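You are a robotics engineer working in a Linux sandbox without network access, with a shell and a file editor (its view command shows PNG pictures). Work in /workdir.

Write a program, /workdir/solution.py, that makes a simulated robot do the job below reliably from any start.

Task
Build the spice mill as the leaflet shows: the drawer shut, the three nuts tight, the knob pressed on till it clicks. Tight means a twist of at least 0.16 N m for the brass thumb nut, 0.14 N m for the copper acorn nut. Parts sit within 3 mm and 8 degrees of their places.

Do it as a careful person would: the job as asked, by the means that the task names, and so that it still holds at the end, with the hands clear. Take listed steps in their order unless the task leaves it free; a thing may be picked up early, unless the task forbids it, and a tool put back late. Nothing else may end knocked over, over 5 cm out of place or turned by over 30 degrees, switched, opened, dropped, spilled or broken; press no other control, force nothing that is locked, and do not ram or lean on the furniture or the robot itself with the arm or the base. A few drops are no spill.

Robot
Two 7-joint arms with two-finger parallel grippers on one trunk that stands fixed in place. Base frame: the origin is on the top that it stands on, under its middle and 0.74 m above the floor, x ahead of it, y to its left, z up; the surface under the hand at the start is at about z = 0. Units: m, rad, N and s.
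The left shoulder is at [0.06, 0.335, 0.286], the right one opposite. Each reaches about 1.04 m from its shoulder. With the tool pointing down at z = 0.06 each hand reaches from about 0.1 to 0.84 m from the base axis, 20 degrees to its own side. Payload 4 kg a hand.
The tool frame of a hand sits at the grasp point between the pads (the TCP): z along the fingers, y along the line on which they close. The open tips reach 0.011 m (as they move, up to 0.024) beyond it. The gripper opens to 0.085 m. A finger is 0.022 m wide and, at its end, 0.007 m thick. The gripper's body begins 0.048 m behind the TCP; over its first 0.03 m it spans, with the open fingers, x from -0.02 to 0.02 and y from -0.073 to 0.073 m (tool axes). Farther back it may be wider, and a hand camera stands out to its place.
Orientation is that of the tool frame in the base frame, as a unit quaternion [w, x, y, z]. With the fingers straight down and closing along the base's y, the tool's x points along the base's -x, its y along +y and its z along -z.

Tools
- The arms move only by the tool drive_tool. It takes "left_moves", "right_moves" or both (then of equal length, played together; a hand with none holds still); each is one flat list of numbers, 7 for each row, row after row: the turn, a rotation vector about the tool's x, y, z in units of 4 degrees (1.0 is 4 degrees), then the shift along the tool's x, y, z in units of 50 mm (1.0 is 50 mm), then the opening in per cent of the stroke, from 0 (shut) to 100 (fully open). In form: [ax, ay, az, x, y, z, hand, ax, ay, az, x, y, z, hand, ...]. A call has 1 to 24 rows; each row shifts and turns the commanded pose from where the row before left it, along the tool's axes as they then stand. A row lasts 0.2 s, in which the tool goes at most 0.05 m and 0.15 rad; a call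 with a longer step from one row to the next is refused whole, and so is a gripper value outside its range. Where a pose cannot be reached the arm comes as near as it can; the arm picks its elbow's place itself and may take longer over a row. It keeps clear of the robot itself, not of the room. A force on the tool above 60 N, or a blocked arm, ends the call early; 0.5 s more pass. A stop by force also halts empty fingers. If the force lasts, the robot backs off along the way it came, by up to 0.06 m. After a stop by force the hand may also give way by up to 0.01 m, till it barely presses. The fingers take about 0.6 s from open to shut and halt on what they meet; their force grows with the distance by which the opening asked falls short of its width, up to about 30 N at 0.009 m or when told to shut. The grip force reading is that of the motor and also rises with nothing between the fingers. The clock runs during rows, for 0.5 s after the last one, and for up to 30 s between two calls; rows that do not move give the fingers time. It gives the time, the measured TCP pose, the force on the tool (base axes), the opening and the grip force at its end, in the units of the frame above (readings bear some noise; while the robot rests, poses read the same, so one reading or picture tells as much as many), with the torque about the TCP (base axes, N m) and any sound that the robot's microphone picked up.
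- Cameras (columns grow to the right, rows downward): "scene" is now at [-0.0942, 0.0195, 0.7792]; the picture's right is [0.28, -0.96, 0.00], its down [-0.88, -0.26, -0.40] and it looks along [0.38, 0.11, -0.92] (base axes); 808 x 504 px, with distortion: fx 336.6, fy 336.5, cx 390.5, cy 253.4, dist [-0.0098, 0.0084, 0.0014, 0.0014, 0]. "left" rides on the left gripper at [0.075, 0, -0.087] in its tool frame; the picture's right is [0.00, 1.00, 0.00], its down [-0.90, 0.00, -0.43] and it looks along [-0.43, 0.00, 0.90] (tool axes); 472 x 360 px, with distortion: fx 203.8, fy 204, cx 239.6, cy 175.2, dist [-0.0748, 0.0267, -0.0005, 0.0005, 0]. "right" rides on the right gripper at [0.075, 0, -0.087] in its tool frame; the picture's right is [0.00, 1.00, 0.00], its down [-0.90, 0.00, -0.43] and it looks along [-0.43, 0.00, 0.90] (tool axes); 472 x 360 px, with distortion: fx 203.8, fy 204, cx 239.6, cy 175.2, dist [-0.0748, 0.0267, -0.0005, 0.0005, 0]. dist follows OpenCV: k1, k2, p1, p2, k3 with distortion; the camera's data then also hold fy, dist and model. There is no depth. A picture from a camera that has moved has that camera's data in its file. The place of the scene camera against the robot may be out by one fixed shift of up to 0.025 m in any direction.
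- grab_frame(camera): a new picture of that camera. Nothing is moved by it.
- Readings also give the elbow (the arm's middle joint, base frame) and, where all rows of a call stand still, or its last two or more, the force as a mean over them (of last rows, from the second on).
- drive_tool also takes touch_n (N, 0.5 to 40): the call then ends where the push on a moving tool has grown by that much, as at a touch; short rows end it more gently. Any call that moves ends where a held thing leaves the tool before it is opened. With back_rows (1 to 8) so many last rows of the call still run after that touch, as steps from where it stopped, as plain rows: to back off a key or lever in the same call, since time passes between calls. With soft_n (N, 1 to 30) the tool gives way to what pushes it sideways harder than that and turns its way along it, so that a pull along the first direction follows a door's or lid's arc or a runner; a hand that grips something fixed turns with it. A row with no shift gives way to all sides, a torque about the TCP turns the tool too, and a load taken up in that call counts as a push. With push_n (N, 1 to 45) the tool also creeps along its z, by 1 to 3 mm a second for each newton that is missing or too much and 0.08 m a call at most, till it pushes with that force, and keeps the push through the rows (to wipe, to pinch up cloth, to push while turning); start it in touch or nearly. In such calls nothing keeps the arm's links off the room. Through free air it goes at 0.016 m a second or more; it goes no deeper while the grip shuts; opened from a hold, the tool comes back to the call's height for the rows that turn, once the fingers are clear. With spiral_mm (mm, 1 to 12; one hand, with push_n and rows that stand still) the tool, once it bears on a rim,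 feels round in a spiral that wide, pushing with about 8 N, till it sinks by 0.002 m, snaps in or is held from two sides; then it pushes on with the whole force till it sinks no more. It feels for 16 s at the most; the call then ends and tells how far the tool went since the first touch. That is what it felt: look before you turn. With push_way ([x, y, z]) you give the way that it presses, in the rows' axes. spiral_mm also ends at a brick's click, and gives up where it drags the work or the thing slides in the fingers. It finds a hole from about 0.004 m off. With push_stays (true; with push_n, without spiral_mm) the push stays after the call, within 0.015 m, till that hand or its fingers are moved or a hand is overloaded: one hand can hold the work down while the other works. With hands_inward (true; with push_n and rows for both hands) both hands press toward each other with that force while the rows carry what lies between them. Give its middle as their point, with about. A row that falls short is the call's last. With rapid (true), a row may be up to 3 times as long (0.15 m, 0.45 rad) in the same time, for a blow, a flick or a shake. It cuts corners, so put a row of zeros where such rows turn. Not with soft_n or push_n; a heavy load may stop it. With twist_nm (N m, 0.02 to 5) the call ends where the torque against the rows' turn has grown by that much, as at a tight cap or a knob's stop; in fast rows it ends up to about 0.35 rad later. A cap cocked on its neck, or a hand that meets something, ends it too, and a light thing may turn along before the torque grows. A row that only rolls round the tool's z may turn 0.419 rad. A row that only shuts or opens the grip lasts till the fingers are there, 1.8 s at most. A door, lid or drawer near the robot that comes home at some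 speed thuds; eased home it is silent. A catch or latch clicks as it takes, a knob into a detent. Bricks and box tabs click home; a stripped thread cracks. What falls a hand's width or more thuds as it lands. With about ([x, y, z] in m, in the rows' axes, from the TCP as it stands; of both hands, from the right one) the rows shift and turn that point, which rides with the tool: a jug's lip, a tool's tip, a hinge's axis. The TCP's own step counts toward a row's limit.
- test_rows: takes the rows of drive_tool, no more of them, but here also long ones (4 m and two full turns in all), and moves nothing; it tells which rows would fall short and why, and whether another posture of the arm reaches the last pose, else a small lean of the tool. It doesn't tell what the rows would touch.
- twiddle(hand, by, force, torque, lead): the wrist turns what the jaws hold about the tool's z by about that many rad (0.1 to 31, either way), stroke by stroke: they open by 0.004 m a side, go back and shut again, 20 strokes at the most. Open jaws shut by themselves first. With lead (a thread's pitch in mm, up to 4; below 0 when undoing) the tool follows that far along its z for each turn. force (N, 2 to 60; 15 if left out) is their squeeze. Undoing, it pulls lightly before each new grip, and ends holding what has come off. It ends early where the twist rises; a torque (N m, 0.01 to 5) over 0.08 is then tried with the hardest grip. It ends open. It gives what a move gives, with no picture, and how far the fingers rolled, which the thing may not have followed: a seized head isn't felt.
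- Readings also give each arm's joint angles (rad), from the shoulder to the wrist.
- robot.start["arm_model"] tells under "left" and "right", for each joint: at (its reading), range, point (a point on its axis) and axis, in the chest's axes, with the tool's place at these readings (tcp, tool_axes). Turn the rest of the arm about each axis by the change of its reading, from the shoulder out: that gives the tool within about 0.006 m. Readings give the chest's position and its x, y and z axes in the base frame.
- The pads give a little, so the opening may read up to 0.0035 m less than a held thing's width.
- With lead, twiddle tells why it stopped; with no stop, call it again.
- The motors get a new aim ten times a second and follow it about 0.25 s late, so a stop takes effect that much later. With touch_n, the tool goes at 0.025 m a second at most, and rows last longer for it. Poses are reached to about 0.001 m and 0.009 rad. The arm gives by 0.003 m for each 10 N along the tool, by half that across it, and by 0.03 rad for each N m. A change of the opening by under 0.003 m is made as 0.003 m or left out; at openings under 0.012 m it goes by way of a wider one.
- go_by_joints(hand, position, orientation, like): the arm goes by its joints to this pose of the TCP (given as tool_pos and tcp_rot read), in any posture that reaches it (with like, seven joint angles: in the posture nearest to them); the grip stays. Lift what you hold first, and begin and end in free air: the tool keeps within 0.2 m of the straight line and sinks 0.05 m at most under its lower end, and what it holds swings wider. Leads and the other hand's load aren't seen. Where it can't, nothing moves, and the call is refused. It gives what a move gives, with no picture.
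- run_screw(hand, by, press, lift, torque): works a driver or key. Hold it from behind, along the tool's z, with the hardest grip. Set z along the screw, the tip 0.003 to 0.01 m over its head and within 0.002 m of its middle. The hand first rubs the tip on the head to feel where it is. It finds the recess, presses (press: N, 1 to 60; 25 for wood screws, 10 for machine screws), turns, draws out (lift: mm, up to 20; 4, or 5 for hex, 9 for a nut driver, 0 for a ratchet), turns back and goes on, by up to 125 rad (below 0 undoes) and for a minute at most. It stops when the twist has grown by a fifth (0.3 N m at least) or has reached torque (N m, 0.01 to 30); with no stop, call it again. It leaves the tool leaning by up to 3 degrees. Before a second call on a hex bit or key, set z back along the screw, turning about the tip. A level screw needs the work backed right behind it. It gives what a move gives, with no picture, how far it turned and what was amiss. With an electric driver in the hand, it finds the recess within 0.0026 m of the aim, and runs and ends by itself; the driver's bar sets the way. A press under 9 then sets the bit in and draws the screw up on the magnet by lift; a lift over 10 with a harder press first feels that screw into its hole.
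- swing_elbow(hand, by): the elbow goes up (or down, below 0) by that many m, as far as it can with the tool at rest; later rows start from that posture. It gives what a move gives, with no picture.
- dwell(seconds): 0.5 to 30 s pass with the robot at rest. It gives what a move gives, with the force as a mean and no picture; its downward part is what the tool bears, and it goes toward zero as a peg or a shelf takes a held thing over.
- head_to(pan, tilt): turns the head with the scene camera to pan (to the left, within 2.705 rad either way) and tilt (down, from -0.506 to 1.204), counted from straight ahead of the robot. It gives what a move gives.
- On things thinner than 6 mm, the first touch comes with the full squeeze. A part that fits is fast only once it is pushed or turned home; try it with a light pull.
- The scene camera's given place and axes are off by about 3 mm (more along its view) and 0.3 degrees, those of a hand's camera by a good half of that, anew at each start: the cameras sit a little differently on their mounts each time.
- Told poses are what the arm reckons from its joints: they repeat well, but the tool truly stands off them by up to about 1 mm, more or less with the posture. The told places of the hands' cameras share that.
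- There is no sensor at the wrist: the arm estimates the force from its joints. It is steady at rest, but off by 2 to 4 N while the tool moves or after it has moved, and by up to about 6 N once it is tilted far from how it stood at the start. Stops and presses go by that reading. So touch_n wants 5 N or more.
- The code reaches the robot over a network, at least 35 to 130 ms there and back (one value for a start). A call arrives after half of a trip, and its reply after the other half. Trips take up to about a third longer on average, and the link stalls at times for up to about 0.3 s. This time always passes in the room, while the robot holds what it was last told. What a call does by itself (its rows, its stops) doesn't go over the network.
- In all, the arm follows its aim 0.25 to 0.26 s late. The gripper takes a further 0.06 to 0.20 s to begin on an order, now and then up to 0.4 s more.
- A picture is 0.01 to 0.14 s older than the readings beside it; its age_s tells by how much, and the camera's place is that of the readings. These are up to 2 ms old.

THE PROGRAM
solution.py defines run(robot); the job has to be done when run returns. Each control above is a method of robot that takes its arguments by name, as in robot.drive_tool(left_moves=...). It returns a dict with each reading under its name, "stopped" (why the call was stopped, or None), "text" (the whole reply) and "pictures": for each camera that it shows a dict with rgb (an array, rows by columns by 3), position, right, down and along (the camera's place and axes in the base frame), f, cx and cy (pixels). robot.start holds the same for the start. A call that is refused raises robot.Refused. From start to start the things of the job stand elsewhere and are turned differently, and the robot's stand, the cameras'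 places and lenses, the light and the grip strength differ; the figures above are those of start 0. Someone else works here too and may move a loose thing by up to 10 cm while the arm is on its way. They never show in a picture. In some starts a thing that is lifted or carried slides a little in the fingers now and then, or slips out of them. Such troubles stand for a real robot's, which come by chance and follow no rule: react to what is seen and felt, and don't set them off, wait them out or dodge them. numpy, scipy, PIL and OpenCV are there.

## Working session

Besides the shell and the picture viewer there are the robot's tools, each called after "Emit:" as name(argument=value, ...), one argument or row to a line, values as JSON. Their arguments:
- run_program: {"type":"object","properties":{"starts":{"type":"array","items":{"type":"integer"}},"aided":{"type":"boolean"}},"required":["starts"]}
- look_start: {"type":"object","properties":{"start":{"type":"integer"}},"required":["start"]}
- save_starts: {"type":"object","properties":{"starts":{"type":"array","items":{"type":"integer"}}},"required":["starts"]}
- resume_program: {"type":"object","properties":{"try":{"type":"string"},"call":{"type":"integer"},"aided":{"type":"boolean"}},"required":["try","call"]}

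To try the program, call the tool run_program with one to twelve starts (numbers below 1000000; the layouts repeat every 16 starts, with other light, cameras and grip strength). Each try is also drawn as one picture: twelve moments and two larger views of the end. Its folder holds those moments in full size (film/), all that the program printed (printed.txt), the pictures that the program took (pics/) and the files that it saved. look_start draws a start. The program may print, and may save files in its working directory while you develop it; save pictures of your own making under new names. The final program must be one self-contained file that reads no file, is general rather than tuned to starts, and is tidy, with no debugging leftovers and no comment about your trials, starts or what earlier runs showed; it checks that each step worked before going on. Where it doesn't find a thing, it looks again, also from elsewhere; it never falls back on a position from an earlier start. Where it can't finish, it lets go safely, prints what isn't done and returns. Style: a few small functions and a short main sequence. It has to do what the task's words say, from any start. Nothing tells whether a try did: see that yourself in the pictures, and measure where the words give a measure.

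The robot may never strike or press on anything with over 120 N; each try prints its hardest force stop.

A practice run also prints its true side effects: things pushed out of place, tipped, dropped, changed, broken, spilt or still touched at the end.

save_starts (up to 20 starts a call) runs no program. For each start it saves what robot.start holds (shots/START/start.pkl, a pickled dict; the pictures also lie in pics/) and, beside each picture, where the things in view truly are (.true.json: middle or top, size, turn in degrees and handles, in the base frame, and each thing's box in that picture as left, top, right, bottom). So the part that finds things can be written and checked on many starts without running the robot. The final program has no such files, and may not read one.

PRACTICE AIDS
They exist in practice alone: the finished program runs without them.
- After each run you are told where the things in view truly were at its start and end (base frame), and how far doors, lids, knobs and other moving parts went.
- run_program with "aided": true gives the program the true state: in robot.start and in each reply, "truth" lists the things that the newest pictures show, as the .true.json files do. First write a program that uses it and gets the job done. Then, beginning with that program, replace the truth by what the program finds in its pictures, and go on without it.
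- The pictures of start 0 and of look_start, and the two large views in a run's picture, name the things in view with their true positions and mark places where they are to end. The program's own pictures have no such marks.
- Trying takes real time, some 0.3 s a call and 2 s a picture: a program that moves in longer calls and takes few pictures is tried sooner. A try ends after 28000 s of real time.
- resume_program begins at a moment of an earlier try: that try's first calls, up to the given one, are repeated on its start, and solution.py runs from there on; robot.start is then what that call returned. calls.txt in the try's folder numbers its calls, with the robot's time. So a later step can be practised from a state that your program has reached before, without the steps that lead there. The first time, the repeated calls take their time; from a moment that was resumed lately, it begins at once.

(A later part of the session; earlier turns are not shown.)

```bash
cd /workdir && cat src/a_geom.py src/b_shapes.py src/c_sight.py
```

```text
"""Builds the spice mill of the leaflet with two arms.

Each part has a small 3-D model. It is found by laying the model's edges over those in the
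pictures, gripped in a way that also suits its seat, and lowered there by touch.
Poses are 4 x 4 matrices in the base frame; shapes are written in mm, all else in m.
"""
from collections import Counter, namedtuple
from contextlib import contextmanager, nullcontext, suppress
from dataclasses import dataclass
from functools import lru_cache
from itertools import product

import cv2
import numpy as np
from numpy.linalg import inv, norm
from scipy.spatial import KDTree
from scipy.spatial.transform import Rotation


class Trouble(Exception):
    """A step did not turn out as it should."""


# ---------------------------------------------------------------- poses

def shift(x=0.0, y=0.0, z=0.0):
    """A translation, or an array of them."""
    xyz = np.stack(np.broadcast_arrays(x, y, z), -1)
    pose = np.tile(np.eye(4), xyz.shape[:-1] + (1, 1))
    pose[..., :3, 3] = xyz
    return pose


def mm(x=0, y=0, z=0):
    return shift(*(np.divide(value, 1000) for value in (x, y, z)))


def motion(six):
    """The pose(s) for x, y, z and a rotation vector."""
    six = np.asarray(six, float)
    pose = shift(*six.T[:3])
    pose[..., :3, :3] = Rotation.from_rotvec(six[..., 3:]).as_matrix()
    return pose


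def turn(axis, degrees):
    """A rotation about 'x', 'y' or 'z', or an array of them."""
    return motion(np.multiply.outer(np.radians(degrees), np.eye(6)[3 + 'xyz'.index(axis)]))


def combos(*sets):
    """Every product of one pose from each set."""
    poses = np.eye(4)[None]
    for more in sets:
        poses = (poses[:, None] @ np.reshape(more, (1, -1, 4, 4))).reshape(-1, 4, 4)
    return poses


def moved(pose, points):
    return points @ np.swapaxes(pose[..., :3, :3], -1, -2) + pose[..., None, :3, 3]


def place(pose):
    return pose[..., :3, 3]


def heading(pose):
    return np.degrees(np.arctan2(pose[..., 1, 0], pose[..., 0, 0]))


def tilt(pose):
    return np.degrees(np.arccos(np.clip(pose[..., 2, 2], -1, 1)))


def rotvec(pose):
    return Rotation.from_matrix(pose[..., :3, :3]).as_rotvec()


def unit(vectors):
    return vectors / (norm(vectors, axis=-1, keepdims=True) + 1e-12)


def all_round(step):
    return turn('z', np.arange(0, 360, step))


def upright(pose):
    """The pose set level on the table."""
    return shift(*place(pose)[:2]) @ turn('z', heading(pose))


def rolled_level(pose):
    """The pose turned about its z till its x is level."""
    return pose @ turn('z', -np.degrees(np.arctan2(pose[2, 0], pose[2, 1])))


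SAME = np.eye(4)
DOWN = turn('y', 180)


# ---------------------------------------------------------------- shapes

CORNERS = [(1, 1), (-1, 1), (-1, -1), (1, -1)]


def loft(section, rings, x=0, y=0):
    """A solid as a grid of corners: the section scaled to each ring (half x, half y, z)."""
    return np.array([[(x + a * u, y + b * v, z) for u, v in section] for a, b, z in rings]) / 1000


def lathe(*profile, x=0, y=0):
    angles = np.arange(24) * np.pi / 12
    circle = 1.006 * np.c_[np.cos(angles), np.sin(angles)]
    return loft(circle, [(r, r, z) for r, z in profile], x, y)


def rod(radius, foot, top, x=0, y=0):
    return lathe((0, foot), (radius, foot), (radius, top), (0, top), x=x, y=y)


def block(wide, deep, foot, top, x=0, y=0, wall=0):
    """A block, or with a wall an open tray."""
    a, b = wide / 2, deep / 2
    lid = [(a - wall, b - wall, top), (a - wall, b - wall, wall), (0, 0, wall)] if wall else [(0, 0, top)]
    return loft(CORNERS, [(0, 0, foot), (a, b, foot), (a, b, top)] + lid, x, y)


def solid_edges(grid):
    """Each edge as its two ends and the normals of the two faces that meet there."""
    ahead = np.roll(grid, -1, 1)
    normal = unit(np.cross(ahead[1:] - grid[:-1], grid[1:] - ahead[:-1]))
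    return np.concatenate([np.stack([grid[1:], ahead[1:], normal, np.roll(normal, -1, 0)], 2),
                           np.stack([grid[:-1], grid[1:], normal, np.roll(normal, 1, 1)], 2)]).reshape(-1, 4, 3)


def edge_samples(solids, lines, spacing):
    """The edges cut into short stretches. Drawn lines get opposite normals, and so always show."""
    edges = [edge for grid in solids for edge in solid_edges(grid)]
    edges += [np.array([a, b, (1, 1, 1), (-1, -1, -1)]) / 1000 for line in lines for a, b in zip(line, line[1:])]
    for a, b, left, right in edges:
        count = int(np.ceil(norm(b - a) / spacing))
        for i in range(count):
            yield a + (b - a) * (i + 0.5) / count, (b - a) / count, left, right


def quads(grid):
    ahead = np.roll(grid, -1, 1)
    return np.stack([grid[:-1], ahead[:-1], ahead[1:], grid[1:]], 2).reshape(-1, 4, 3)


def surface(faces, spacing):
    """Points all over the faces."""
    points = []
    for a, b, c, d in faces:
        across, up = (2 + int(length / spacing) for length in (max(norm(b - a), norm(c - d)), norm(d - a)))
        points.append(np.linspace(np.linspace(a, b, across), np.linspace(d, c, across), up).reshape(-1, 3))
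    points = np.concatenate(points)
    return points[np.unique(np.round(points * 2 / spacing), axis=0, return_index=True)[1]]


def hidden(points, eye, triangles):
    """Which points lie behind one of the triangles, seen from the eye."""
    corners = triangles - eye
    corners = corners[np.linalg.det(corners) < -1e-13]
    weights = np.float32(points - eye) @ np.float32(inv(corners).transpose(2, 1, 0))
    return ((weights.min(0) > 0) & (weights.sum(0) > 1.006)).any(1)


class Shape:
    def __init__(self, *solids, lines=(), spacing=0.002):
        faces = np.reshape([face for grid in solids for face in quads(grid)], (-1, 4, 3))
        self.triangles = np.concatenate([faces[:, [0, 1, 2]], faces[:, [0, 2, 3]]])
        self.edges = np.array(list(edge_samples(solids, lines, 1.5 * spacing)))
        self.points = surface(faces, spacing) if solids else self.edges[:, 0]
        self.middle = (self.points.min(0) + self.points.max(0)) / 2
        self.round = len(solids) == 1 and solids[0].shape[1] > 4
        self.ends = np.array([self.points.min(0), self.points.max(0)]) * (not self.round, not self.round, 1)
        self.radius = norm(self.points - self.middle, axis=1).max()

    def outline(self, eye):
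        """Points, stretches and weights of the outlines and creases seen from the eye."""
        point, stretch, left, right = self.edges.transpose(1, 0, 2)
        shown = [((eye - point) * normal).sum(1) > 0 for normal in (left, right)]
        crease = shown[0] & shown[1] & ((left * right).sum(1) < 0.4)
        weight = (shown[0] != shown[1]) + 0.4 * crease
        keep = np.flatnonzero(weight)
        keep = keep[~hidden(point[keep], eye, self.triangles)]
        return point[keep], stretch[keep], weight[keep]


SHEET = moved(turn('x', 62), block(420, 297, 0, 2, y=150))
PILLAR_HALF = [(3.6, 0), (8.5, 0), (8.5, 2), (6, 7), (6, 11.5), (8, 19)]
OPEN_FINGER = np.array([
    [(10.76, 49.48, -25), (10.61, 49.28, 6)], [(10.7, 44.05, -25), (10.7, 44.05, 6)],
    [(6, 42.66, 10.74), (-6, 42.66, 10.74)], [(-10.71, 42.73, 5), (-10.76, 42.64, -25)],
    [(9.19, 8.26, -48), (9.05, 15.52, -48)], [(5.5, 0.77, -47.92), (8.93, 7.47, -48)],
    [(19.52, 29.68, -48.97), (19.5, 20.4, -59.88)], [(19.47, 36.7, -58), (19.49, 31.29, -64.41)],
    [(13.31, 71.26, -47.91), (13.62, 71.64, -41.67)]])
SHAPES = {
    'open hand': Shape(lines=[*OPEN_FINGER, *OPEN_FINGER * (1, -1, 1)], spacing=0.001),
    'box': Shape(block(132, 113, 0, 8), block(117, 100, 8, 62), block(127, 107, 62, 72), rod(20, 71.9, 72.1),
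                 rod(3, 72, 127, x=50), rod(3, 72, 127, x=-50)),
    'drawer': Shape(block(56, 89, 0, 32, y=11.5, wall=4), block(68, 6, 0, 39, y=-36),
                    moved(turn('x', 90), lathe((0, 39), (3, 39), (3, 47), (7, 50), (7, 53), (4, 56), (0, 56), y=20))),
    'spindle': Shape(lathe((0, 0), (2.5, 1.5), (2.5, 8), (14.6, 8), (13.1, 15), (9.2, 22.7), (5.9, 28.5), (4.6, 28.5),
                           (4.6, 97), (4.2, 106), (3, 106), (3, 111), (0, 113))),
    'ring': Shape(lathe((16.4, 0), (19, 0), (19, 11.5), (24.3, 11.5), (24.3, 22), (16.7, 22), (16.4, 0))),
    'hopper': Shape(lathe((24.5, 0), (27, 0), (27, 10), (32, 22), (35.5, 33), (35.5, 37), (33.5, 37), (30, 22),
                          (25, 10), (16.5, 9), (16.5, 7), (24.5, 7), (24.5, 0))),
    'pillar': Shape(lathe(*PILLAR_HALF, *[(r, 41 - z) for r, z in PILLAR_HALF[::-1]], (3.6, 0))),
    'bridge': Shape(*[lathe((r, 0), (10, 0), (10, 8), (r, 8), (r, 0), x=x) for x, r in ((-50, 3.7), (0, 6), (50, 3.7))],
                    block(36, 13.5, 0, 7, x=25), block(36, 13.5, 0, 7, x=-25)),
    'thumb nut': Shape(lathe((0, 9), (3, 9), (3, 0), (8, 0), (8, 4.3), (11.3, 4.3), (11.3, 12), (10.2, 14.3), (0, 15.2))),
    'crank': Shape(block(18, 18, 0, 9), block(58, 12, 0, 6, x=37), rod(9, 0, 9, x=72), rod(3, 9, 24, x=72),
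                   lines=3 * [[(3.75 * u, 3.75 * v, 9.2) for u, v in CORNERS + CORNERS[:1]]]),
    'acorn nut': Shape(lathe((0, 9), (3, 9), (3, 0), (10, 0), (10, 11.5), (9.3, 13.2), (7.7, 19), (4.5, 22.7), (0, 24))),
    'knob': Shape(lathe((0, 0), (8.2, 0), (8.2, 6.7), (11, 12.5), (13.8, 18.2), (13.8, 23), (12.3, 26.2), (7, 30), (0, 31.2))),
    'board': Shape(block(170, 140, 0, 8), block(7, 80, 8, 18, x=-45, y=-25), block(7, 80, 8, 18, x=20, y=-25),
                   rod(17, 8, 22, x=50, y=45), spacing=0.003),
    'leaflet': Shape(SHEET, spacing=0.004),
    'robot': Shape(rod(55, 0, 400, x=60, y=330), rod(55, 0, 400, x=60, y=-330), rod(50, 0, 400, x=-10), spacing=0.005),
}


# ---------------------------------------------------------------- sight

class View:
    """A picture with its camera, and a field that tells how strong edges are and how they run."""

    def __init__(self, picture):
        self.pose = np.eye(4)
        self.pose[:3] = np.array([picture[key] for key in ('right', 'down', 'along', 'position')]).T
        self.focal, self.centre = picture['f'] + 1j * picture['fy'], picture['cx'] + 1j * picture['cy']
        self.lens = picture['dist'][:4]
        self.free = np.pad(np.ones(np.subtract(picture['rgb'].shape[:2], 6), np.uint8), 3)
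        light = np.log(cv2.GaussianBlur(np.float32(picture['rgb']), (0, 0), 0.6) + 25)
        self.colour = light @ np.float32([[1 / 3, 1, 0], [1 / 3, -1, 1], [1 / 3, 0, -1]])
        slope = (cv2.Scharr(self.colour, -1, 1, 0) + 1j * cv2.Scharr(self.colour, -1, 0, 1)) / 32
        field = (slope ** 2).sum(2)
        strength = np.sqrt(abs(field))
        field /= (cv2.dilate(strength, np.ones((3, 3))) + 2 * np.median(strength) + 0.004) ** 2
        self.field = np.dstack([field.real, field.imag])

    def pixels(self, points):
        """Where the points show, as column + i row."""
        x, y, z = np.moveaxis((points - place(self.pose)) @ self.pose[:3, :3], -1, 0)
        ray = (x + 1j * y) / np.maximum(z, 1e-3)
        k1, k2, p1, p2 = self.lens
        square = np.minimum(abs(ray) ** 2, 4)
        ray = ray * (1 + k1 * square + k2 * square ** 2) + 2 * square * (p2 + 1j * p1) + ray ** 2 * (p2 - 1j * p1)
        return self.centre + ray.real * self.focal.real + 1j * ray.imag * self.focal.imag

    def clear_of(self, faces):
        """The part of the picture that none of these faces covers."""
        clear, pixels = np.ones_like(self.free), self.pixels(faces).round()
        for face in np.int32(np.dstack([pixels.real, pixels.imag])):
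            cv2.fillConvexPoly(clear, face, 0)
        return clear


def sample(image, pixels):
    pixels = np.atleast_2d(pixels)
    return cv2.remap(image, np.float32(pixels.real), np.float32(pixels.imag), cv2.INTER_LINEAR)


@dataclass(eq=False)
class Thing:
    kind: str
    pose: np.ndarray

    @property
    def shape(self):
        return SHAPES[self.kind]

    @property
    def middle(self):
        return moved(self.pose, self.shape.middle)[0]

    @property
    def tipped(self):
        return tilt(self.pose) > 25 and self.kind != 'spindle'

    @property
    def points(self):
        return moved(self.pose, self.shape.points)

    @property
    def triangles(self):
        return moved(self.pose, self.shape.triangles)


def expected_edges(thing, view, others):
    """The thing's edges that the view should show: points, directions in the picture, weights."""
    eye = place(view.pose)
    point, stretch, weight = thing.shape.outline(moved(inv(thing.pose), eye)[0])
    point, end = moved(thing.pose, point), moved(thing.pose, point + stretch)
    keep = sample(view.free, view.pixels(point) + np.c_[[0, 2, -2, 2j, -2j]]).all(0)
    sight = unit(thing.middle - eye)
    for other in others:
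        if other is not thing and norm(np.cross(other.middle - eye, sight)) < thing.shape.radius + other.shape.radius:
            keep &= ~hidden(point, eye, other.triangles)
    run = view.pixels(end[keep]) - view.pixels(point[keep]) + 1e-9
    return point[keep], run / abs(run), weight[keep] * abs(run)


def matcher(things, views, others, frame):
    """A function that rates small motions of the things (in the frame) by how well the edges then meet."""
    probes = frame @ motion(1e-4 * np.eye(6)) @ inv(frame)
    terms = []
    for view in views:
        point, run, weight = map(np.concatenate, zip(*[expected_edges(thing, view, others) for thing in things]))
        if len(point):
            pixels = view.pixels(point)
            rates = (view.pixels(moved(probes, point)) - pixels) / 1e-4
            terms.append((view, np.complex64(pixels), np.complex64(rates), np.complex64(-weight * run.conj() ** 2)))
    length = sum(abs(wanted).sum() for *_, wanted in terms) + 15

    def rate(steps):
        return sum(((sample(view.field, pixels + np.complex64(steps) @ rates).view(np.complex64)[..., 0] @ wanted).real
                    for view, pixels, rates, wanted in terms), np.zeros(len(steps))) / length
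    return rate


def align(things, views, leeway, others=(), frame=None, tries=1500):
    """The motion, within about the leeway, that best lays the things on the pictures; and its rating."""
    frame = shift(*things[0].middle) if frame is None else frame
    rate, chance = matcher(things, views, others, frame), np.random.default_rng(0)
    best, count = np.zeros((1, 6)), tries
    for spread in (0.6, 0.3, 0.2, 0.12, 0.07, 0.04, 0.02):
        steps = np.r_[best, chance.choice(best, count) + chance.normal(0, spread, (count, 6)) * np.sign(leeway)]
        rating = rate(steps * leeway) - 0.01 * (steps ** 2).sum(1)
        best, count = steps[np.argsort(-rating)[:12]], min(tries // 4, 250)
    return frame @ motion(best[0] * leeway) @ inv(frame), rating.max()


def fit(thing, views, leeway, **options):
    """Lays one thing on the pictures and returns the rating."""
    change, rating = align([thing], views, np.array(leeway), **options)
    thing.pose = change @ thing.pose
    return rating


def camera_mount(picture):
    """Where a hand's camera sits in the tool's frame, told by how the open fingers show in it."""
    view, hand = View(picture), Thing('open hand', SAME)
    view.pose = shift(0.075, 0, -0.087) @ turn('y', -25.5) @ turn('z', 90)
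    for leeway, tries in (((4, 4, 7, 0, 0, 0), 12000), ((1, 1, 1, 5, 5, 5), 1500), ((0.5, 0.5, 0.5, 4, 4, 4), 1500)):
        fit(hand, [view], np.array(leeway) / 1000, tries=tries)
    return inv(hand.pose) @ view.pose
```

```bash
cd /workdir && cat src/d_find.py src/e_arms.py
```

```text
# ---------------------------------------------------------------- finding things

HUES = GREY, RED, YELLOW = (0, 0), (0.17, 0.07), (0.13, 0.26)
# Large things first: the hue against the table's, and the tilts at which the thing may come to rest.
LOOKS = {'box': (RED, [0]), 'board': (YELLOW, [0]), 'drawer': (RED, [0]), 'hopper': (YELLOW, [0, 77, 180]),
         'bridge': (YELLOW, [0]), 'ring': (GREY, [0, 80, 180]), 'spindle': (GREY, [97, 85, 60, 35]),
         'crank': (GREY, [0]), 'knob': (GREY, [0, 73, 180]), 'pillar': (RED, [0, 90]),
         'acorn nut': (RED, [0, 90, 106]), 'thumb nut': (YELLOW, [0, 62, 90, 180])}
ON_RAILS = shift(-0.012, [-0.05, -0.035, -0.02], 0.018)


def resting(kind, degrees, step):
    """The poses of such a thing that lies at this tilt with its middle over the origin, all round in steps."""
    shape = SHAPES[kind]
    pose = turn('x', degrees) @ shift(*-shape.middle)
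    pose[2, 3] -= moved(pose, shape.points)[:, 2].min()
    return all_round(360 if shape.round and degrees in (0, 180) else step) @ pose


def rate(thing, views, others, tries):
    """Lays a thing at rest on the pictures and returns the rating, less a little if it has tipped over."""
    lying = 10 < tilt(thing.pose) < 170
    rocking = 0.2 * (thing.kind == 'spindle') + 0.03 * lying
    rating = fit(thing, views, (0.008, 0.008, 0.0005 + 0.025 * rocking, rocking, rocking, 0.12), others=others, tries=tries)
    if thing.shape.round:
        thing.pose = rolled_level(thing.pose)
    return rating - 0.03 * thing.tipped


def find_leaflet(view):
    """The leaflet is the sheet that faces the robot and is brighter than its surroundings on all sides."""
    poses = np.float32(combos(shift(*np.mgrid[0.2:1:0.015, -0.7:0.7:0.015]), all_round(4)))
    poses = poses[(place(poses) * poses[:, :3, 1]).sum(1) > 0.05]
    border = np.linspace(SHEET[1], np.roll(SHEET[1], 1, 0), 6, endpoint=False).reshape(-1, 3)
    inward, light = 0.07 * (SHEET[0, 0] - border), cv2.GaussianBlur(view.colour[..., 0], (0, 0), 1.5)
    score = []
    for some in np.array_split(poses, 20):
        inside, outside = (sample(light, view.pixels(moved(some, border + side * inward))) for side in (1, -1))
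        score.extend((np.clip(inside - outside, 0, 0.15) * (outside > 3)).mean(1))
    found = [Thing('leaflet', pose) for pose in poses[np.argsort(score)[-15:]]]
    ratings = [[fit(leaflet, [view], (far, far, far / 3, 0, 0, 4 * far)) for far in (0.02, 0.006)][-1] for leaflet in found]
    return found[np.argmax(ratings)] if max(ratings) > 0.2 else None


def likeness(view, hue):
    """For each pixel, how much it stands out from the table in that hue."""
    colour = view.colour - np.median(view.colour[view.free > 0], 0)
    relief = cv2.morphologyEx(colour[..., 0], cv2.MORPH_GRADIENT, np.ones((3, 3)))
    relief = cv2.morphologyEx(np.maximum(relief - np.median(relief), 0), cv2.MORPH_CLOSE, np.ones((7, 7)))
    contrast = np.minimum((relief / 0.12) ** 2 + (colour[..., 1:] ** 2).sum(2) / 0.1 ** 2, 1)
    return np.float32(view.free * contrast * np.exp(-((colour[..., 1:] - hue) ** 2).sum(2) / 0.12 ** 2))


class Search:
    """Finds things in a set of views, one after the other; what is found is then left out of the pictures."""
    STEP, LAYER, LAYERS = 0.004, 0.012, 8

    def __init__(self, views, known, area):
        self.views, self.known, self.area = views, [], area
        self.ground = moved(area, np.stack(np.mgrid[-0.68:0.68:self.STEP, -0.68:0.28:self.STEP, 0:1], -1)[:, :, 0])
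        layers = np.concatenate([self.ground + (0, 0, (i + 0.5) * self.LAYER) for i in range(self.LAYERS)])
        self.pixels = [np.complex64(view.pixels(layers)) for view in views]
        self.images = [np.dstack([*(likeness(view, hue) for hue in HUES), view.free]) for view in views]
        for thing in known:
            self.add(thing)

    def add(self, thing):
        self.known.append(thing)
        channels = [HUES.index(LOOKS[thing.kind][0]), 3] if thing.kind in LOOKS else slice(4)
        for view, image in zip(self.views, self.images):
            image[..., channels] *= cv2.erode(view.clear_of(thing.triangles), np.ones((5, 5)))[..., None]

    def volume(self, channel):
        """How much each spot over the table shows in one hue, in the views that see it."""
        total = sum(sample(np.dstack([image[..., channel], np.maximum(image[..., channel], image[..., 3])]), pixels)
                    for image, pixels in zip(self.images, self.pixels))
        return (total[..., 0] / (total[..., 1] + 0.7)).reshape(self.LAYERS, *self.ground.shape[:2])

    def guesses(self, kind):
        """Poses of such a thing at rest, and how well each fills a blot of its hue."""
        (hue, tilts), shape = LOOKS[kind], SHAPES[kind]
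        volume, top = self.volume(HUES.index(hue)), np.maximum(Heights(self.known).top[cells(self.ground)], 0)
        spots = np.flatnonzero(np.pad(volume[:5].max(0)[28:-28, 28:-28] > 0.25, 28))
        blur = np.ptp(shape.points[:, 1]) / self.STEP / 1.5
        volume = np.ravel([layer - 0.8 * cv2.GaussianBlur(layer, (0, 0), blur) for layer in volume])
        probes, scores, poses = np.random.default_rng(0).choice(shape.points, 60), [], []
        for degrees in tilts:
            for pose in resting(kind, degrees, 10):
                x, y, z = np.float32(moved(pose, probes)).T
                under = spots[:, None] + np.int32(np.round(x / self.STEP) * top.shape[1] + np.round(y / self.STEP))
                lift = np.maximum((top.ravel()[under] - z).max(1), 0)
                layer = np.minimum(np.int32((z + lift[:, None]) / self.LAYER), self.LAYERS - 1)
                score = volume[layer * top.size + under].mean(1) * (lift < 0.08)
                best = np.argsort(-score)[:300]
                scores.extend(score[best])
                poses.extend(shift(*self.ground.reshape(-1, 3)[spots[best], :2].T, lift[best]) @ turn('z', heading(self.area)) @ pose)
        return np.reshape(poses, (-1, 4, 4)), np.array(scores)

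    def find(self, kind):
        """The thing of that kind whose edges fit best, or None."""
        poses, scores = self.guesses(kind)
        ends, found = moved(poses, SHAPES[kind].ends), []
        while len(found) < 16 * len(LOOKS[kind][1]) and scores.max(initial=0) > 0.08:
            best = scores.argmax()
            found.append(Thing(kind, poses[best]))
            scores[norm(ends - ends[best], axis=2).max(1) < 0.008 + 0.15 * SHAPES[kind].radius] = 0
        found += [Thing(kind, pose) for thing in self.known if (kind, thing.kind) == ('bridge', 'board') for pose in thing.pose @ ON_RAILS]
        found = sorted(found, key=lambda thing: rate(thing, self.views, self.known, 400))[-6:]
        ratings = [rate(thing, self.views, self.known, 3000) for thing in found]
        if max(ratings, default=0) > 0.19:
            self.add(found[np.argmax(ratings)])
            return self.known[-1]


# ---------------------------------------------------------------- arms

STROKE, PLAY = 0.0853, 0.011
UPPER_ARM, FOREARM, WRIST = 0.4208, 0.3143, 0.3095
READY, PARKED = (0.25, 1.42, 0, 1.47, 0), (-0.2, 0.9, 0, 1.5, 0)
MARGINS = np.array([0.002, 0.004, 0.008, 0.016, 0.06])
CELL = 0.002


def fingertip(opening):
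    """How far the fingertips reach beyond the TCP."""
    return np.interp(opening, [0, 0.017, 0.03, 0.043, 0.06, 0.072, STROKE], [0.0241, 0.0245, 0.0238, 0.0223, 0.0192, 0.016, 0.011])


def hand_solids(opening):
    """The two fingers, the palm, the body and the cameras, in the tool's frame."""
    half, tip = 500 * opening, 1000 * fingertip(opening)
    sections = [(19.5, 4, 68, -78), (17, half - 1, half + 31, tip - 49), (19.5, half + 1, half + 17, tip - 41),
                (11, half, half + 17, tip - 38), (11, half, half + 14, tip - 20), (11, half, half + 7.5, tip - 10), (11, half, half + 7.5, tip)]
    finger = np.array([[(x, outer, z), (-x, outer, z), (-x, inner, z), (x, inner, z)] for x, inner, outer, z in sections]) / 1000
    return [finger, finger * (-1, -1, 1), loft(CORNERS, [(20, 27, -78), (20, 27, -56), (11, 27, -48), (0, 0, -48)]),
            block(76, 84, -150, -76), block(48, 46, -118, -74, x=78), block(60, 100, -190, -130, x=60)]


@lru_cache(None)
def hand_points(opening):
    return np.float32(np.concatenate([surface(quads(grid), 0.007 if i < 2 else 0.01) for i, grid in enumerate(hand_solids(opening))]))


# Where a part may be gripped, how wide it is there, and how far the fingertips go past that spot; the best place first.
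GRIPS = {
    'box': [(combos(all_round(180), mm(0, 37, 67), all_round(180)), 33.5, 8)],
    'drawer': [(mm(0, -13, 23) @ turn('z', [90, 270]), 56.1, 11)],
    'spindle': [(mm(z=[62, 48, 78, 90]), 9.5, 5), (mm(z=12), 29.5, 7)],
    'ring': [(mm(z=19), 49.3, 5)],
    'hopper': [(mm(z=33), 71, 8)],
    'pillar': [(mm(z=29), 16.3, 12)],
    'bridge': [(mm(z=4), 20.5, 5)],
    'thumb nut': [(mm(z=9), 22.5, 5)],
    'crank': [(mm(z=6) @ all_round(180), 18, 3.5), (combos(mm([30, 48], 0, 5), all_round(180)), 12, 3)],
    'acorn nut': [(mm(z=8), 20.5, 5)],
    'knob': [(mm(z=20), 28.8, 10)],
}
Grips = namedtuple('Grips', 'poses widths costs')


@lru_cache(None)
def grips(kind):
    """The tool's poses on a part, at all slants that keep the hand itself off the part."""
    part, found = KDTree(SHAPES[kind].points), []
    for rank, (spots, width, depth) in enumerate(GRIPS[kind]):
        body, tip = hand_points(width / 1000 + PLAY), fingertip(width / 1000)
        if kind == 'box':  # one finger goes into its hole, which the shape lacks
            body = body[body[:, 2] < tip - 0.02]
        for spot, slant, shallow in product(spots.reshape(-1, 4, 4), range(-90, 91, 15), (0, 1)):
            pose = spot @ turn('y', slant) @ DOWN @ mm(6 * shallow * np.sign(slant), 0, depth * (1 - 0.3 * shallow)) @ shift(z=-tip)
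            if part.query(moved(pose, body), distance_upper_bound=0.01)[0].min() > 0.0035:
                found.append((pose, width / 1000, 2 * rank + 0.7 * shallow + abs(slant) / 45))
    return Grips(*map(np.array, zip(*found)))


def twins(kind):
    """The turns that leave a part as it was."""
    ends = [SAME, mm(z=41) @ DOWN] if kind == 'pillar' else SAME
    return combos(all_round(15 if SHAPES[kind].round else 180 if kind == 'bridge' else 360), ends)


def cells(points):
    """The rows and columns of the height map under the points."""
    return np.clip(np.int32((points[..., 0] + 0.3) / CELL), 0, 749), np.clip(np.int32((points[..., 1] + 1) / CELL), 0, 999)


class Heights:
    """A map of how high everything stands, grown by each of the margins."""

    def __init__(self, things):
        x, y = np.mgrid[-0.3:1.2:750j, -1:1:1000j]
        top = np.full(x.shape, -1, np.float32)
        for thing in things:
            points = thing.points
            np.maximum.at(top, cells(points), points[:, 2])
            if thing.kind == 'leaflet':
                behind = inv(thing.pose)[1]
                top[behind[0] * x + behind[1] * y + behind[3] > 0.21] = 2
        self.top, self.grown = top, []
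        for margin in MARGINS:
            size = 2 * round(margin / CELL) + 1
            kind = cv2.MORPH_ELLIPSE if 3 < size < 20 else cv2.MORPH_RECT
            self.grown.append(cv2.dilate(top, cv2.getStructuringElement(kind, (size, size))) + margin)

    def gap(self, points, grade):
        """For each set of points, how far it could sink and still keep that margin."""
        return (points[..., 2] - self.grown[grade][cells(points)]).min(-1)

    def risk(self, poses, points):
        """A cost for the points at each of the poses: 0 if well clear, infinite if they touch."""
        points = moved(np.float32(poses), points)
        risk = np.select([self.gap(points, grade) < 0 for grade in range(4)], [np.inf, 3, 1, 0.3], 0)
        return np.where(points[..., 2].min(-1) < 0.001, np.inf, risk)


class Hand:
    """An arm with its gripper and camera. Its joints are reckoned with the elbow straight up."""

    def __init__(self, robot, side):
        self.robot, self.side, self.reading = robot, side, robot.start
        self.index, self.sign = (0, 1) if side == 'left' else (1, -1)
        self.shoulder = np.array([0.06, 0.33 * self.sign, 0.286])
        self.mount = camera_mount(robot.start['pictures'][side])
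        self.asked, self.parked, self.home = STROKE, False, 0.0
        self.load, self.grip, self.width = None, SAME, 0.0
        self.clicked = False

    @property
    def pose(self):
        pose = shift(*self.reading[self.side + '_tool_pos'])
        pose[:3, :3] = Rotation.from_quat(np.roll(self.reading[self.side + '_tcp_rot'], -1)).as_matrix()
        return pose

    @property
    def opening(self):
        return self.reading[self.side + '_opening']

    def joints(self, tools):
        x, y, z = (place(tools) - WRIST * tools[..., :3, 2] - self.shoulder).T
        swing, out = np.arctan2(y, x), np.hypot(x, y)
        bend = np.arccos(np.clip((out ** 2 + z ** 2 - UPPER_ARM ** 2 - FOREARM ** 2) / (2 * UPPER_ARM * FOREARM), -1, 1))
        lean = np.arctan2(out, z) - np.arctan2(FOREARM * np.sin(bend), UPPER_ARM + FOREARM * np.cos(bend))
        wrist = turn('y', -np.degrees(lean + bend)) @ turn('z', -np.degrees(swing)) @ tools
        return np.stack([swing * self.sign, lean, bend, np.arctan2(wrist[..., 1, 2], wrist[..., 0, 2]),
                         np.radians(tilt(wrist)), np.arctan2(-wrist[..., 2, 1], wrist[..., 2, 0])], -1)

    def tool(self, joints):
        swing, lean, bend, twist, nod, roll = np.degrees(joints).T
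        return (shift(*self.shoulder) @ turn('z', swing * self.sign) @ turn('y', lean) @ shift(z=UPPER_ARM) @ turn('y', bend)
                @ shift(z=FOREARM) @ turn('z', twist) @ turn('y', nod) @ shift(z=WRIST) @ turn('z', roll + 180))

    def strain(self, tools, heights):
        """A cost for each tool pose: infinite where the arm can't take it or would touch something."""
        swing, lean, bend, twist, nod, roll = self.joints(tools).T
        wrist = place(tools) - WRIST * tools[:, :3, 2]
        elbow = self.shoulder + UPPER_ARM * np.c_[np.sin(lean) * np.cos(swing), np.sin(lean) * np.sin(swing) * self.sign, np.cos(lean)]
        links = np.r_[np.linspace(wrist + 0.15 * tools[:, :3, 2], wrist, 4), np.linspace(wrist, elbow, 6)]
        able = ((bend > 0.3) & (bend < 2.45) & (lean > 0.05) & (abs(swing) < 1.9) & (abs(twist) < 2.2) & (nod > 0.15) & (nod < 1.95)
                & (abs(roll) < 2.75) & (heights.gap(links.swapaxes(0, 1), 4) > 0) & (wrist[:, 2] > 0.07))
        slant = (180 - tilt(tools)) / 45
        cost = (roll / 2.6) ** 4 + (twist / 1.8) ** 2 + ((bend - 1.45) / 1.05) ** 6 + slant ** 2 + slant
        return np.where(able, cost, np.inf)

    def call(self, name, **arguments):
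        self.reading = getattr(self.robot, name)(**arguments)
        self.clicked |= 'heard: snap' in self.reading['text']
        if self.load and self.opening < self.width - 0.006:
            kind, self.load = self.load.kind, None
            raise Trouble(f'the {kind} slipped out of the fingers')
        return self.reading['stopped']

    def drive(self, *poses, step=0.04, swing=0.13, **options):
        """Goes straight from pose to pose. Returns why it was stopped, if it was."""
        rows, now = [], self.pose
        for pose in poses:
            spin, way = rotvec(inv(now) @ pose), place(pose) - place(now)
            count = int(max(norm(way) / step, norm(spin) / swing)) + 1
            for i in range(count):
                axes = now[:3, :3] @ Rotation.from_rotvec(spin * i / count).as_matrix()
                rows.append([*np.degrees(spin) / 4 / count, *way @ axes / 0.05 / count, 100 * self.asked / STROKE])
            now = pose
        for first in range(0, len(rows), 24):
            if self.call('drive_tool', **{self.side + '_moves': np.ravel(rows[first:first + 24]).tolist()}, **options):
                break
        return self.reading['stopped']

    def rise(self, height, **options):
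        return self.drive(shift(z=height) @ self.pose, **options)

    def press(self, force, rows=2, **options):
        """Pushes straight down."""
        self.drive(*[self.pose] * rows, push_n=force, push_way=(-self.pose[2, :3]).tolist(), **options)

    def open_to(self, opening):
        self.asked = min(opening, STROKE)
        self.drive(self.pose)

    def twiddle(self, by, torque):
        stopped = self.call('twiddle', hand=self.side, by=by, lead=1.0, torque=torque)
        self.asked = self.opening
        return stopped

    def settle(self, pose):
        """Takes out what a move has left over."""
        for _ in range(4):
            if norm(place(pose) - place(self.pose)) > 0.0006:
                self.drive(shift(*0.25 * (place(self.pose) - place(pose))) @ pose)

    def headroom(self, poses, heights):
        """How much higher than these poses the hand and its load are clear of everything."""
        load = moved(self.grip, self.load.shape.points) if self.load else np.zeros((0, 3))
        points = moved(poses, np.r_[hand_points(round(self.opening, 3)), load])
        return np.clip(np.maximum(-heights.gap(points, 3), 0.02 - points[..., 2].min(-1)), 0, 0.3)

    def ways(self, goal, heights):
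        """Paths to the goal, from a wide swing to a straight line, each lifted as far as is needed."""
        ends = self.joints(np.array([self.pose, goal]))
        swing = self.tool(np.linspace(*ends, 3 + int(abs((ends[1] - ends[0]) * (30, 30, 15, 8, 8, 6)).max())))
        line = np.linspace(place(self.pose), place(goal), len(swing))
        for bow in (1, 0.5, 0):
            way = swing.copy()
            way[:, :3, 3] = line + (place(swing) - line) * (bow, bow, 0)
            level = way[:, 2, 3] + self.headroom(way, heights)
            level = np.minimum(np.maximum.accumulate(level), np.maximum.accumulate(level[::-1])[::-1])
            way[:, 2, 3] = [level[max(i - 2, 0):i + 3].max() for i in range(len(way))]
            yield way

    def travel(self, goal, heights):
        """Takes the hand and its load over everything to the goal."""
        way = min(self.ways(goal, heights), key=lambda way: np.minimum(self.strain(way, heights), 30).mean() + 20 * way[:, 2, 3].mean())
        stopped = self.drive(way[0]) or self.drive(*way[1:])
        if stopped or norm(place(way[-1]) - place(self.pose)) > 0.03 or self.drive(goal, step=0.025):
            raise Trouble(f'the {self.side} arm was held up on its way')

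    def fold(self, posture):
        pose = self.tool([self.home, *posture])
        self.call('go_by_joints', hand=self.side, position=place(pose).tolist(), like=[-self.home, posture[0], 0, *posture[1:]],
                  orientation=np.roll(Rotation.from_matrix(pose[:3, :3]).as_quat(), 1).tolist())
        self.parked = posture is PARKED

    def look(self):
        picture = self.robot.grab_frame(camera=self.side)['pictures'][self.side]
        view = View(picture)
        view.pose = self.pose @ self.mount
        for grid in hand_solids(self.opening)[:4]:
            view.free &= view.clear_of(moved(self.pose, quads(grid)))
        return view
```

```bash
cd /workdir && cat src/f_bench.py
```

```text
# ---------------------------------------------------------------- the bench

GENTLY = {'step': 0.003, 'touch_n': 6}
REGRIP = 5
OBLIQUE = combos(turn('z', [-30, 0, 30]), np.r_[turn('y', [-12, -25]), turn('z', [180]) @ turn('y', 62)])


class Bench:
    """The two hands and all that is known about the table. The mill is the box and what is fitted to it."""

    def __init__(self, robot):
        self.robot, self.hands = robot, [Hand(robot, side) for side in ('left', 'right')]
        self.fixed, self.loose, self.mill, self.reserved = [Thing('robot', SAME)], [], [], []

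    @property
    def things(self):
        return self.fixed + self.loose + self.mill

    @property
    def area(self):
        return self.the('leaflet').pose

    def the(self, kind):
        for thing in self.things:
            if thing.kind == kind:
                return thing
        raise Trouble(f'no {kind} is to be seen')

    def heights(self, *without):
        return Heights([thing for thing in self.things if thing not in without])

    def other(self, hand):
        return self.hands[1 - hand.index]

    def add_to_mill(self, thing):
        self.loose.remove(thing)
        self.mill.append(thing)

    def park(self, hand):
        if not hand.parked:
            hand.travel(hand.tool([hand.home, *READY]), self.heights())
            hand.fold(PARKED)

    def use(self, hand):
        self.park(self.other(hand))
        if hand.parked:
            hand.fold(READY)

    # ------------------------------------------------------------ looking

    def find_bearings(self):
        """Finds the leaflet, which marks the back of the table, and a place of rest for each arm."""
        picture, (pan, dip) = self.robot.start['pictures']['scene'], self.robot.start['head pan, tilt']
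        for aside in (0.5, -0.5, 0, 0):
            if leaflet := find_leaflet(View(picture)):
                self.fixed.append(Thing('leaflet', upright(leaflet.pose)))
                break
            self.robot.head_to(pan=pan + aside, tilt=dip - 0.2)
            picture = self.robot.grab_frame(camera='scene')['pictures']['scene']
        for hand in self.hands:
            hand.home = 0.1
            while (inv(self.area) @ hand.tool([hand.home, *READY]))[1, 3] > 0.03 and hand.home > -0.6:
                hand.home -= 0.05
            hand.rise(0.42 - hand.pose[2, 3])
            hand.fold(PARKED)

    def look_at(self, point, distance, ways=combos(all_round(15), turn('y', [-25, -12, 0, 15, 30]))):
        """Takes a picture of the point, if a hand can get there."""
        heights = self.heights()
        poses = combos(shift(*point), ways, DOWN, shift(*-moved(self.hands[0].mount, np.array([0, 0, distance]))[0]))
        cost = np.array([hand.strain(poses, heights) + hand.parked for hand in self.hands])
        cost += 10 * heights.risk(shift(z=-0.03) @ poses, 1.2 * hand_points(STROKE))
        if np.isinf(cost.min()):
            return []
        hand, pose = self.hands[cost.argmin() // len(poses)], poses[cost.argmin() % len(poses)]
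        self.use(hand)
        hand.asked = STROKE
        with suppress(Trouble):
            hand.travel(pose, heights)
        return [hand.look()]

    def survey(self):
        """Looks over the whole table, more closely if something is missing, and finds every part anew."""
        views, before = [], self.loose
        for across, along in (((-0.36, -0.12, 0.12, 0.36), (-0.36, -0.1)), ((-0.48, -0.24, 0, 0.24, 0.48), (-0.45, -0.25, -0.05))):
            spots = moved(self.area, np.array(list(product(across, along, [0]))))
            for spot in sorted(spots, key=lambda spot: spot[1] / (spot[0] + 0.2)):
                views += self.look_at(spot, 0.33)
            fit(self.the('leaflet'), views, (0.02, 0.02, 0, 0, 0, 0.03), tries=4000)
            search = Search(views, self.fixed, self.area)
            if self.mill:
                self.follow_mill(search.find('box'))
            for thing in self.mill[1:]:
                search.add(thing)
            wanted = Counter([*LOOKS, 'pillar', 'thumb nut']) - Counter(thing.kind for thing in self.mill)
            found = [search.find(kind) for kind in wanted.elements()]
            self.loose = [thing for thing in found if thing]
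            if all(found):
                break
        for thing in self.loose:
            shifted = before and all(norm(thing.middle - old.middle) > 0.004 for old in before)
            if len(LOOKS[thing.kind][1]) > 1 and (shifted or thing.tipped):
                self.inspect(thing)

    def inspect(self, thing):
        """Looks closely from three sides at which way up a thing lies."""
        views = [view for side in (0, 120, 240)
                 for view in self.look_at(thing.middle, 0.19, turn('z', side) @ OBLIQUE)]
        poses = np.concatenate([resting(thing.kind, degrees, 20) for degrees in LOOKS[thing.kind][1]])
        poses = shift(*thing.middle[:2]) @ poses
        points = moved(poses, thing.shape.points)
        lifts = np.maximum(self.heights(thing).top[cells(points)] - points[..., 2], 0).max(1)
        found = [Thing(thing.kind, pose) for pose in [thing.pose, *poses[lifts > 0], *shift(z=lifts) @ poses]]
        found = sorted(found, key=lambda other: rate(other, views, set(self.things) - {thing}, 400))[-8:]
        if views:
            thing.pose = max(found, key=lambda other: rate(other, views, set(self.things) - {thing}, 3000)).pose

    def follow_mill(self, box):
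        """Takes over a new pose of the box, which may have been found back to front."""
        if box:
            change = min(box.pose @ all_round(180) @ inv(self.mill[0].pose), key=lambda change: abs(heading(change)))
            for thing in self.mill:
                thing.pose = change @ thing.pose

    def see_mill(self, view):
        """Corrects the mill's pose by a picture from close by."""
        self.follow_mill(Thing('box', upright(self.mill[0].pose)))
        steady = [thing for thing in self.mill if thing.kind not in ('drawer', 'crank', 'knob')]
        for leeway in ((0.008, 0.008, 0, 0, 0, 0.08), (0.002, 0.002, 0.002, 0, 0, 0.02)):
            change, rating = align(steady, [view], np.array(leeway), self.things)
            self.follow_mill(Thing('box', change @ self.mill[0].pose))
        if rating < 0.17:
            raise Trouble('the mill is no longer where it was')

    # ------------------------------------------------------------ planning

    def costs(self, tools, openings, heights):
        """What each of these tool poses costs each hand."""
        cost = np.array([hand.strain(tools, heights) + hand.strain(shift(z=0.07) @ tools, heights) for hand in self.hands]) / 2
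        for opening in np.unique(openings):
            able = np.isfinite(cost).any(0) & (openings == opening)
            sight = moved(tools[able], np.linspace((0.01, 0, 0), place(self.hands[0].mount), 15))
            cost[:, able] += heights.risk(shift(z=0.002) @ tools[able], hand_points(opening)) + 2 * (heights.gap(sight, 2) < 0)
        return cost

    def holds(self, kind, pose, heights):
        """For each hand and grip, the cost and the tool's pose of the best way to hold a part at that pose."""
        tools, count = combos(pose, twins(kind), grips(kind).poses), len(twins(kind))
        cost = self.costs(tools, np.tile(grips(kind).widths, count) + PLAY, heights).reshape(2, count, -1)
        return cost.min(1) + grips(kind).costs / 2, tools[cost.argmin(1) * cost.shape[2] + np.arange(cost.shape[2])]

    def effort(self, thing, *without):
        """What the easiest grip on the thing costs."""
        return self.holds(thing.kind, thing.pose, self.heights(thing, *without))[0].min()

    def free_spots(self, thing):
        """Some roomy places where the thing can lie. One that has tipped over is let go nearly upright, or first on its side."""
        heights = Heights([other for other in self.things if other is not thing] + self.reserved)
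        rests = resting(thing.kind, LOOKS[thing.kind][1][0], 45)
        if thing.tipped:
            rests = shift(z=0.003) @ resting(thing.kind, 85 if tilt(thing.pose) > 130 else 20 if 'nut' in thing.kind else 10, 45)
        poses = combos(self.area, shift(*np.mgrid[-0.45:0.46:0.025, -0.5:-0.08:0.025]), rests)
        middles, points = moved(poses, thing.shape.middle[None])[:, 0], moved(poses, thing.shape.points[::20])
        cost = norm(middles - (0.4, 0, 0), axis=1) + 0.3 * (heights.gap(points, 4) < 0) + 9 * (heights.gap(points, 3) < 0)
        spots = []
        while len(spots) < 12 and cost.min() < 9:
            spots.append(poses[cost.argmin()])
            cost[(norm(middles - middles[cost.argmin()], axis=1) < 0.12) & np.isclose(heading(poses), heading(spots[-1]))] = 9
        return spots

    def fetch(self, thing, goals, extra=0):
        """Takes the thing in a grip that suits the goals; sets it down in between if that is better. Returns the hand."""
        for _ in range(4):
            self.make_room(thing)
            heights = self.heights(thing)
            start, tools = self.holds(thing.kind, thing.pose, heights)
            end = np.mean([self.holds(thing.kind, goal, heights)[0] for goal in goals], 0) + extra
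            cost, stop = start + end, None
            for spot in self.free_spots(thing) if cost.min() > end.min() + REGRIP else []:
                between = self.holds(thing.kind, spot, heights)[0]
                detour = start + between + REGRIP + min((between + end).min(), 30)
                if detour.min() < cost.min():
                    cost, stop = detour, spot
            hand = self.pick(thing, cost, tools)
            if stop is None:
                return hand
            self.put_down(hand, stop)
        raise Trouble(f'no grip on the {thing.kind} suits its seat')

    def make_room(self, thing):
        """Puts a neighbour aside if that leaves no good grip on the thing."""
        effort = self.effort(thing)
        near = [other for other in self.loose if other is not thing and other.kind not in ('box', 'board') and effort > REGRIP
                and norm(other.middle - thing.middle) < other.shape.radius + thing.shape.radius + 0.04]
        efforts = [self.effort(thing, other) + self.effort(other) + REGRIP for other in near]
        if min(efforts, default=np.inf) < effort:
            self.put_aside(near[np.argmin(efforts)])

    def put_aside(self, thing):
        heights = self.heights(thing)
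        start, tools = self.holds(thing.kind, thing.pose, heights)
        cost, spot = min(((start + self.holds(thing.kind, spot, heights)[0], spot) for spot in self.free_spots(thing)), key=lambda way: way[0].min())
        self.put_down(self.pick(thing, cost, tools), spot)

    # ------------------------------------------------------------ handling

    def pick(self, thing, cost, tools):
        """Takes the thing in the cheapest of these ways. Returns the hand."""
        if np.isinf(cost.min()):
            raise Trouble(f'the {thing.kind} cannot be gripped where it lies')
        best = np.unravel_index(cost.argmin(), cost.shape)
        hand, grip, heights, width = self.hands[best[0]], inv(thing.pose) @ tools[best], self.heights(), grips(thing.kind).widths[best[1]]
        self.use(hand)
        hand.open_to(STROKE)
        above, turning = hand.headroom(tools[best], heights), 0 if thing.shape.round and tilt(thing.pose) < 10 else 0.08
        for height in (above + 0.05, above):
            hand.travel(shift(z=height) @ thing.pose @ grip, heights)
            if fit(thing, [hand.look()], (0.005, 0.005, 0, 0, 0, turning), others=self.things) < 0.15:
                raise Trouble(f'the {thing.kind} is no longer where it was')
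        hand.asked = min(width + PLAY, STROKE)
        hand.drive(shift(z=above) @ thing.pose @ grip)
        hand.drive(thing.pose @ grip, step=0.005, touch_n=8)
        if norm(place(hand.pose) - place(thing.pose @ grip)) > 0.004:
            raise Trouble(f'the fingers met something on their way to the {thing.kind}')
        hand.settle(thing.pose @ grip)
        hand.open_to(0)
        if abs(hand.opening - width) > 0.004:
            raise Trouble(f'the fingers did not close on the {thing.kind}')
        hand.load, hand.grip, hand.width = thing, inv(grip), width
        hand.grip[[0, 2], 3] = (inv(hand.pose) @ thing.pose)[[0, 2], 3]
        hand.rise(0.02, step=0.007)
        return hand

    def carry(self, hand, goal):
        """Brings the load to just above the goal and sees how it sits in the fingers. Returns its turn and the picture."""
        thing, heights = hand.load, self.heights(hand.load)
        tools = goal @ twins(thing.kind) @ inv(hand.grip)
        cost = [self.costs(shift(z=lift) @ tools, hand.width + PLAY, heights)[hand.index] + 2000 * lift for lift in (0, 0.006)]
        if np.isinf(np.min(cost)):
            raise Trouble(f'the {thing.kind} cannot be set down as it is held')
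        best = np.argmin(cost) % len(tools)
        hand.travel(shift(z=hand.headroom(tools[best], heights)) @ tools[best], heights)
        view = hand.look()
        thing.pose = hand.pose @ hand.grip
        across = hand.pose[:3, 1]
        frame = shift(*place(hand.pose @ shift(z=0.017))) @ turn('z', np.degrees(np.arctan2(-across[0], across[1])))
        long = thing.shape.radius > 0.04 and thing.kind != 'hopper'
        leeway = (0.0025, 0, 0.0008 + 0.002 * (thing.kind == 'spindle'), 0, 0.05 * long, 0.04 * (thing.kind == 'bridge'))
        fit(thing, [view], leeway, frame=frame, tries=4000)
        hand.grip = inv(hand.pose) @ thing.pose
        return twins(thing.kind)[best], view

    def lower(self, hand, goal):
        """Lowers the load from straight above till it bears. Returns how far above the goal it then is."""
        tool = goal @ inv(hand.grip)
        hand.settle(shift(z=hand.pose[2, 3] - tool[2, 3] - 0.008) @ tool)
        hand.drive(shift(z=-0.002) @ tool, **GENTLY)
        return hand.pose[2, 3] - tool[2, 3]

    def let_go(self, hand):
        """Opens the fingers a little and draws them away upward."""
        if hand.load:
            hand.load.pose, hand.load = hand.pose @ hand.grip, None
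        hand.open_to(hand.opening + PLAY)
        hand.rise(hand.headroom(hand.pose, self.heights()), step=0.01)
        hand.open_to(STROKE)

    def put_down(self, hand, spot):
        thing = hand.load
        if self.lower(hand, spot @ self.carry(hand, spot)[0]) > 0.007:
            raise Trouble(f'the {thing.kind} met something as it was set down')
        self.let_go(hand)
        thing.pose = upright(spot) if tilt(spot) < 25 else spot
        fit(thing, [hand.look()], (0.008, 0.008, 0, 0, 0, 0.1), others=self.things)
```

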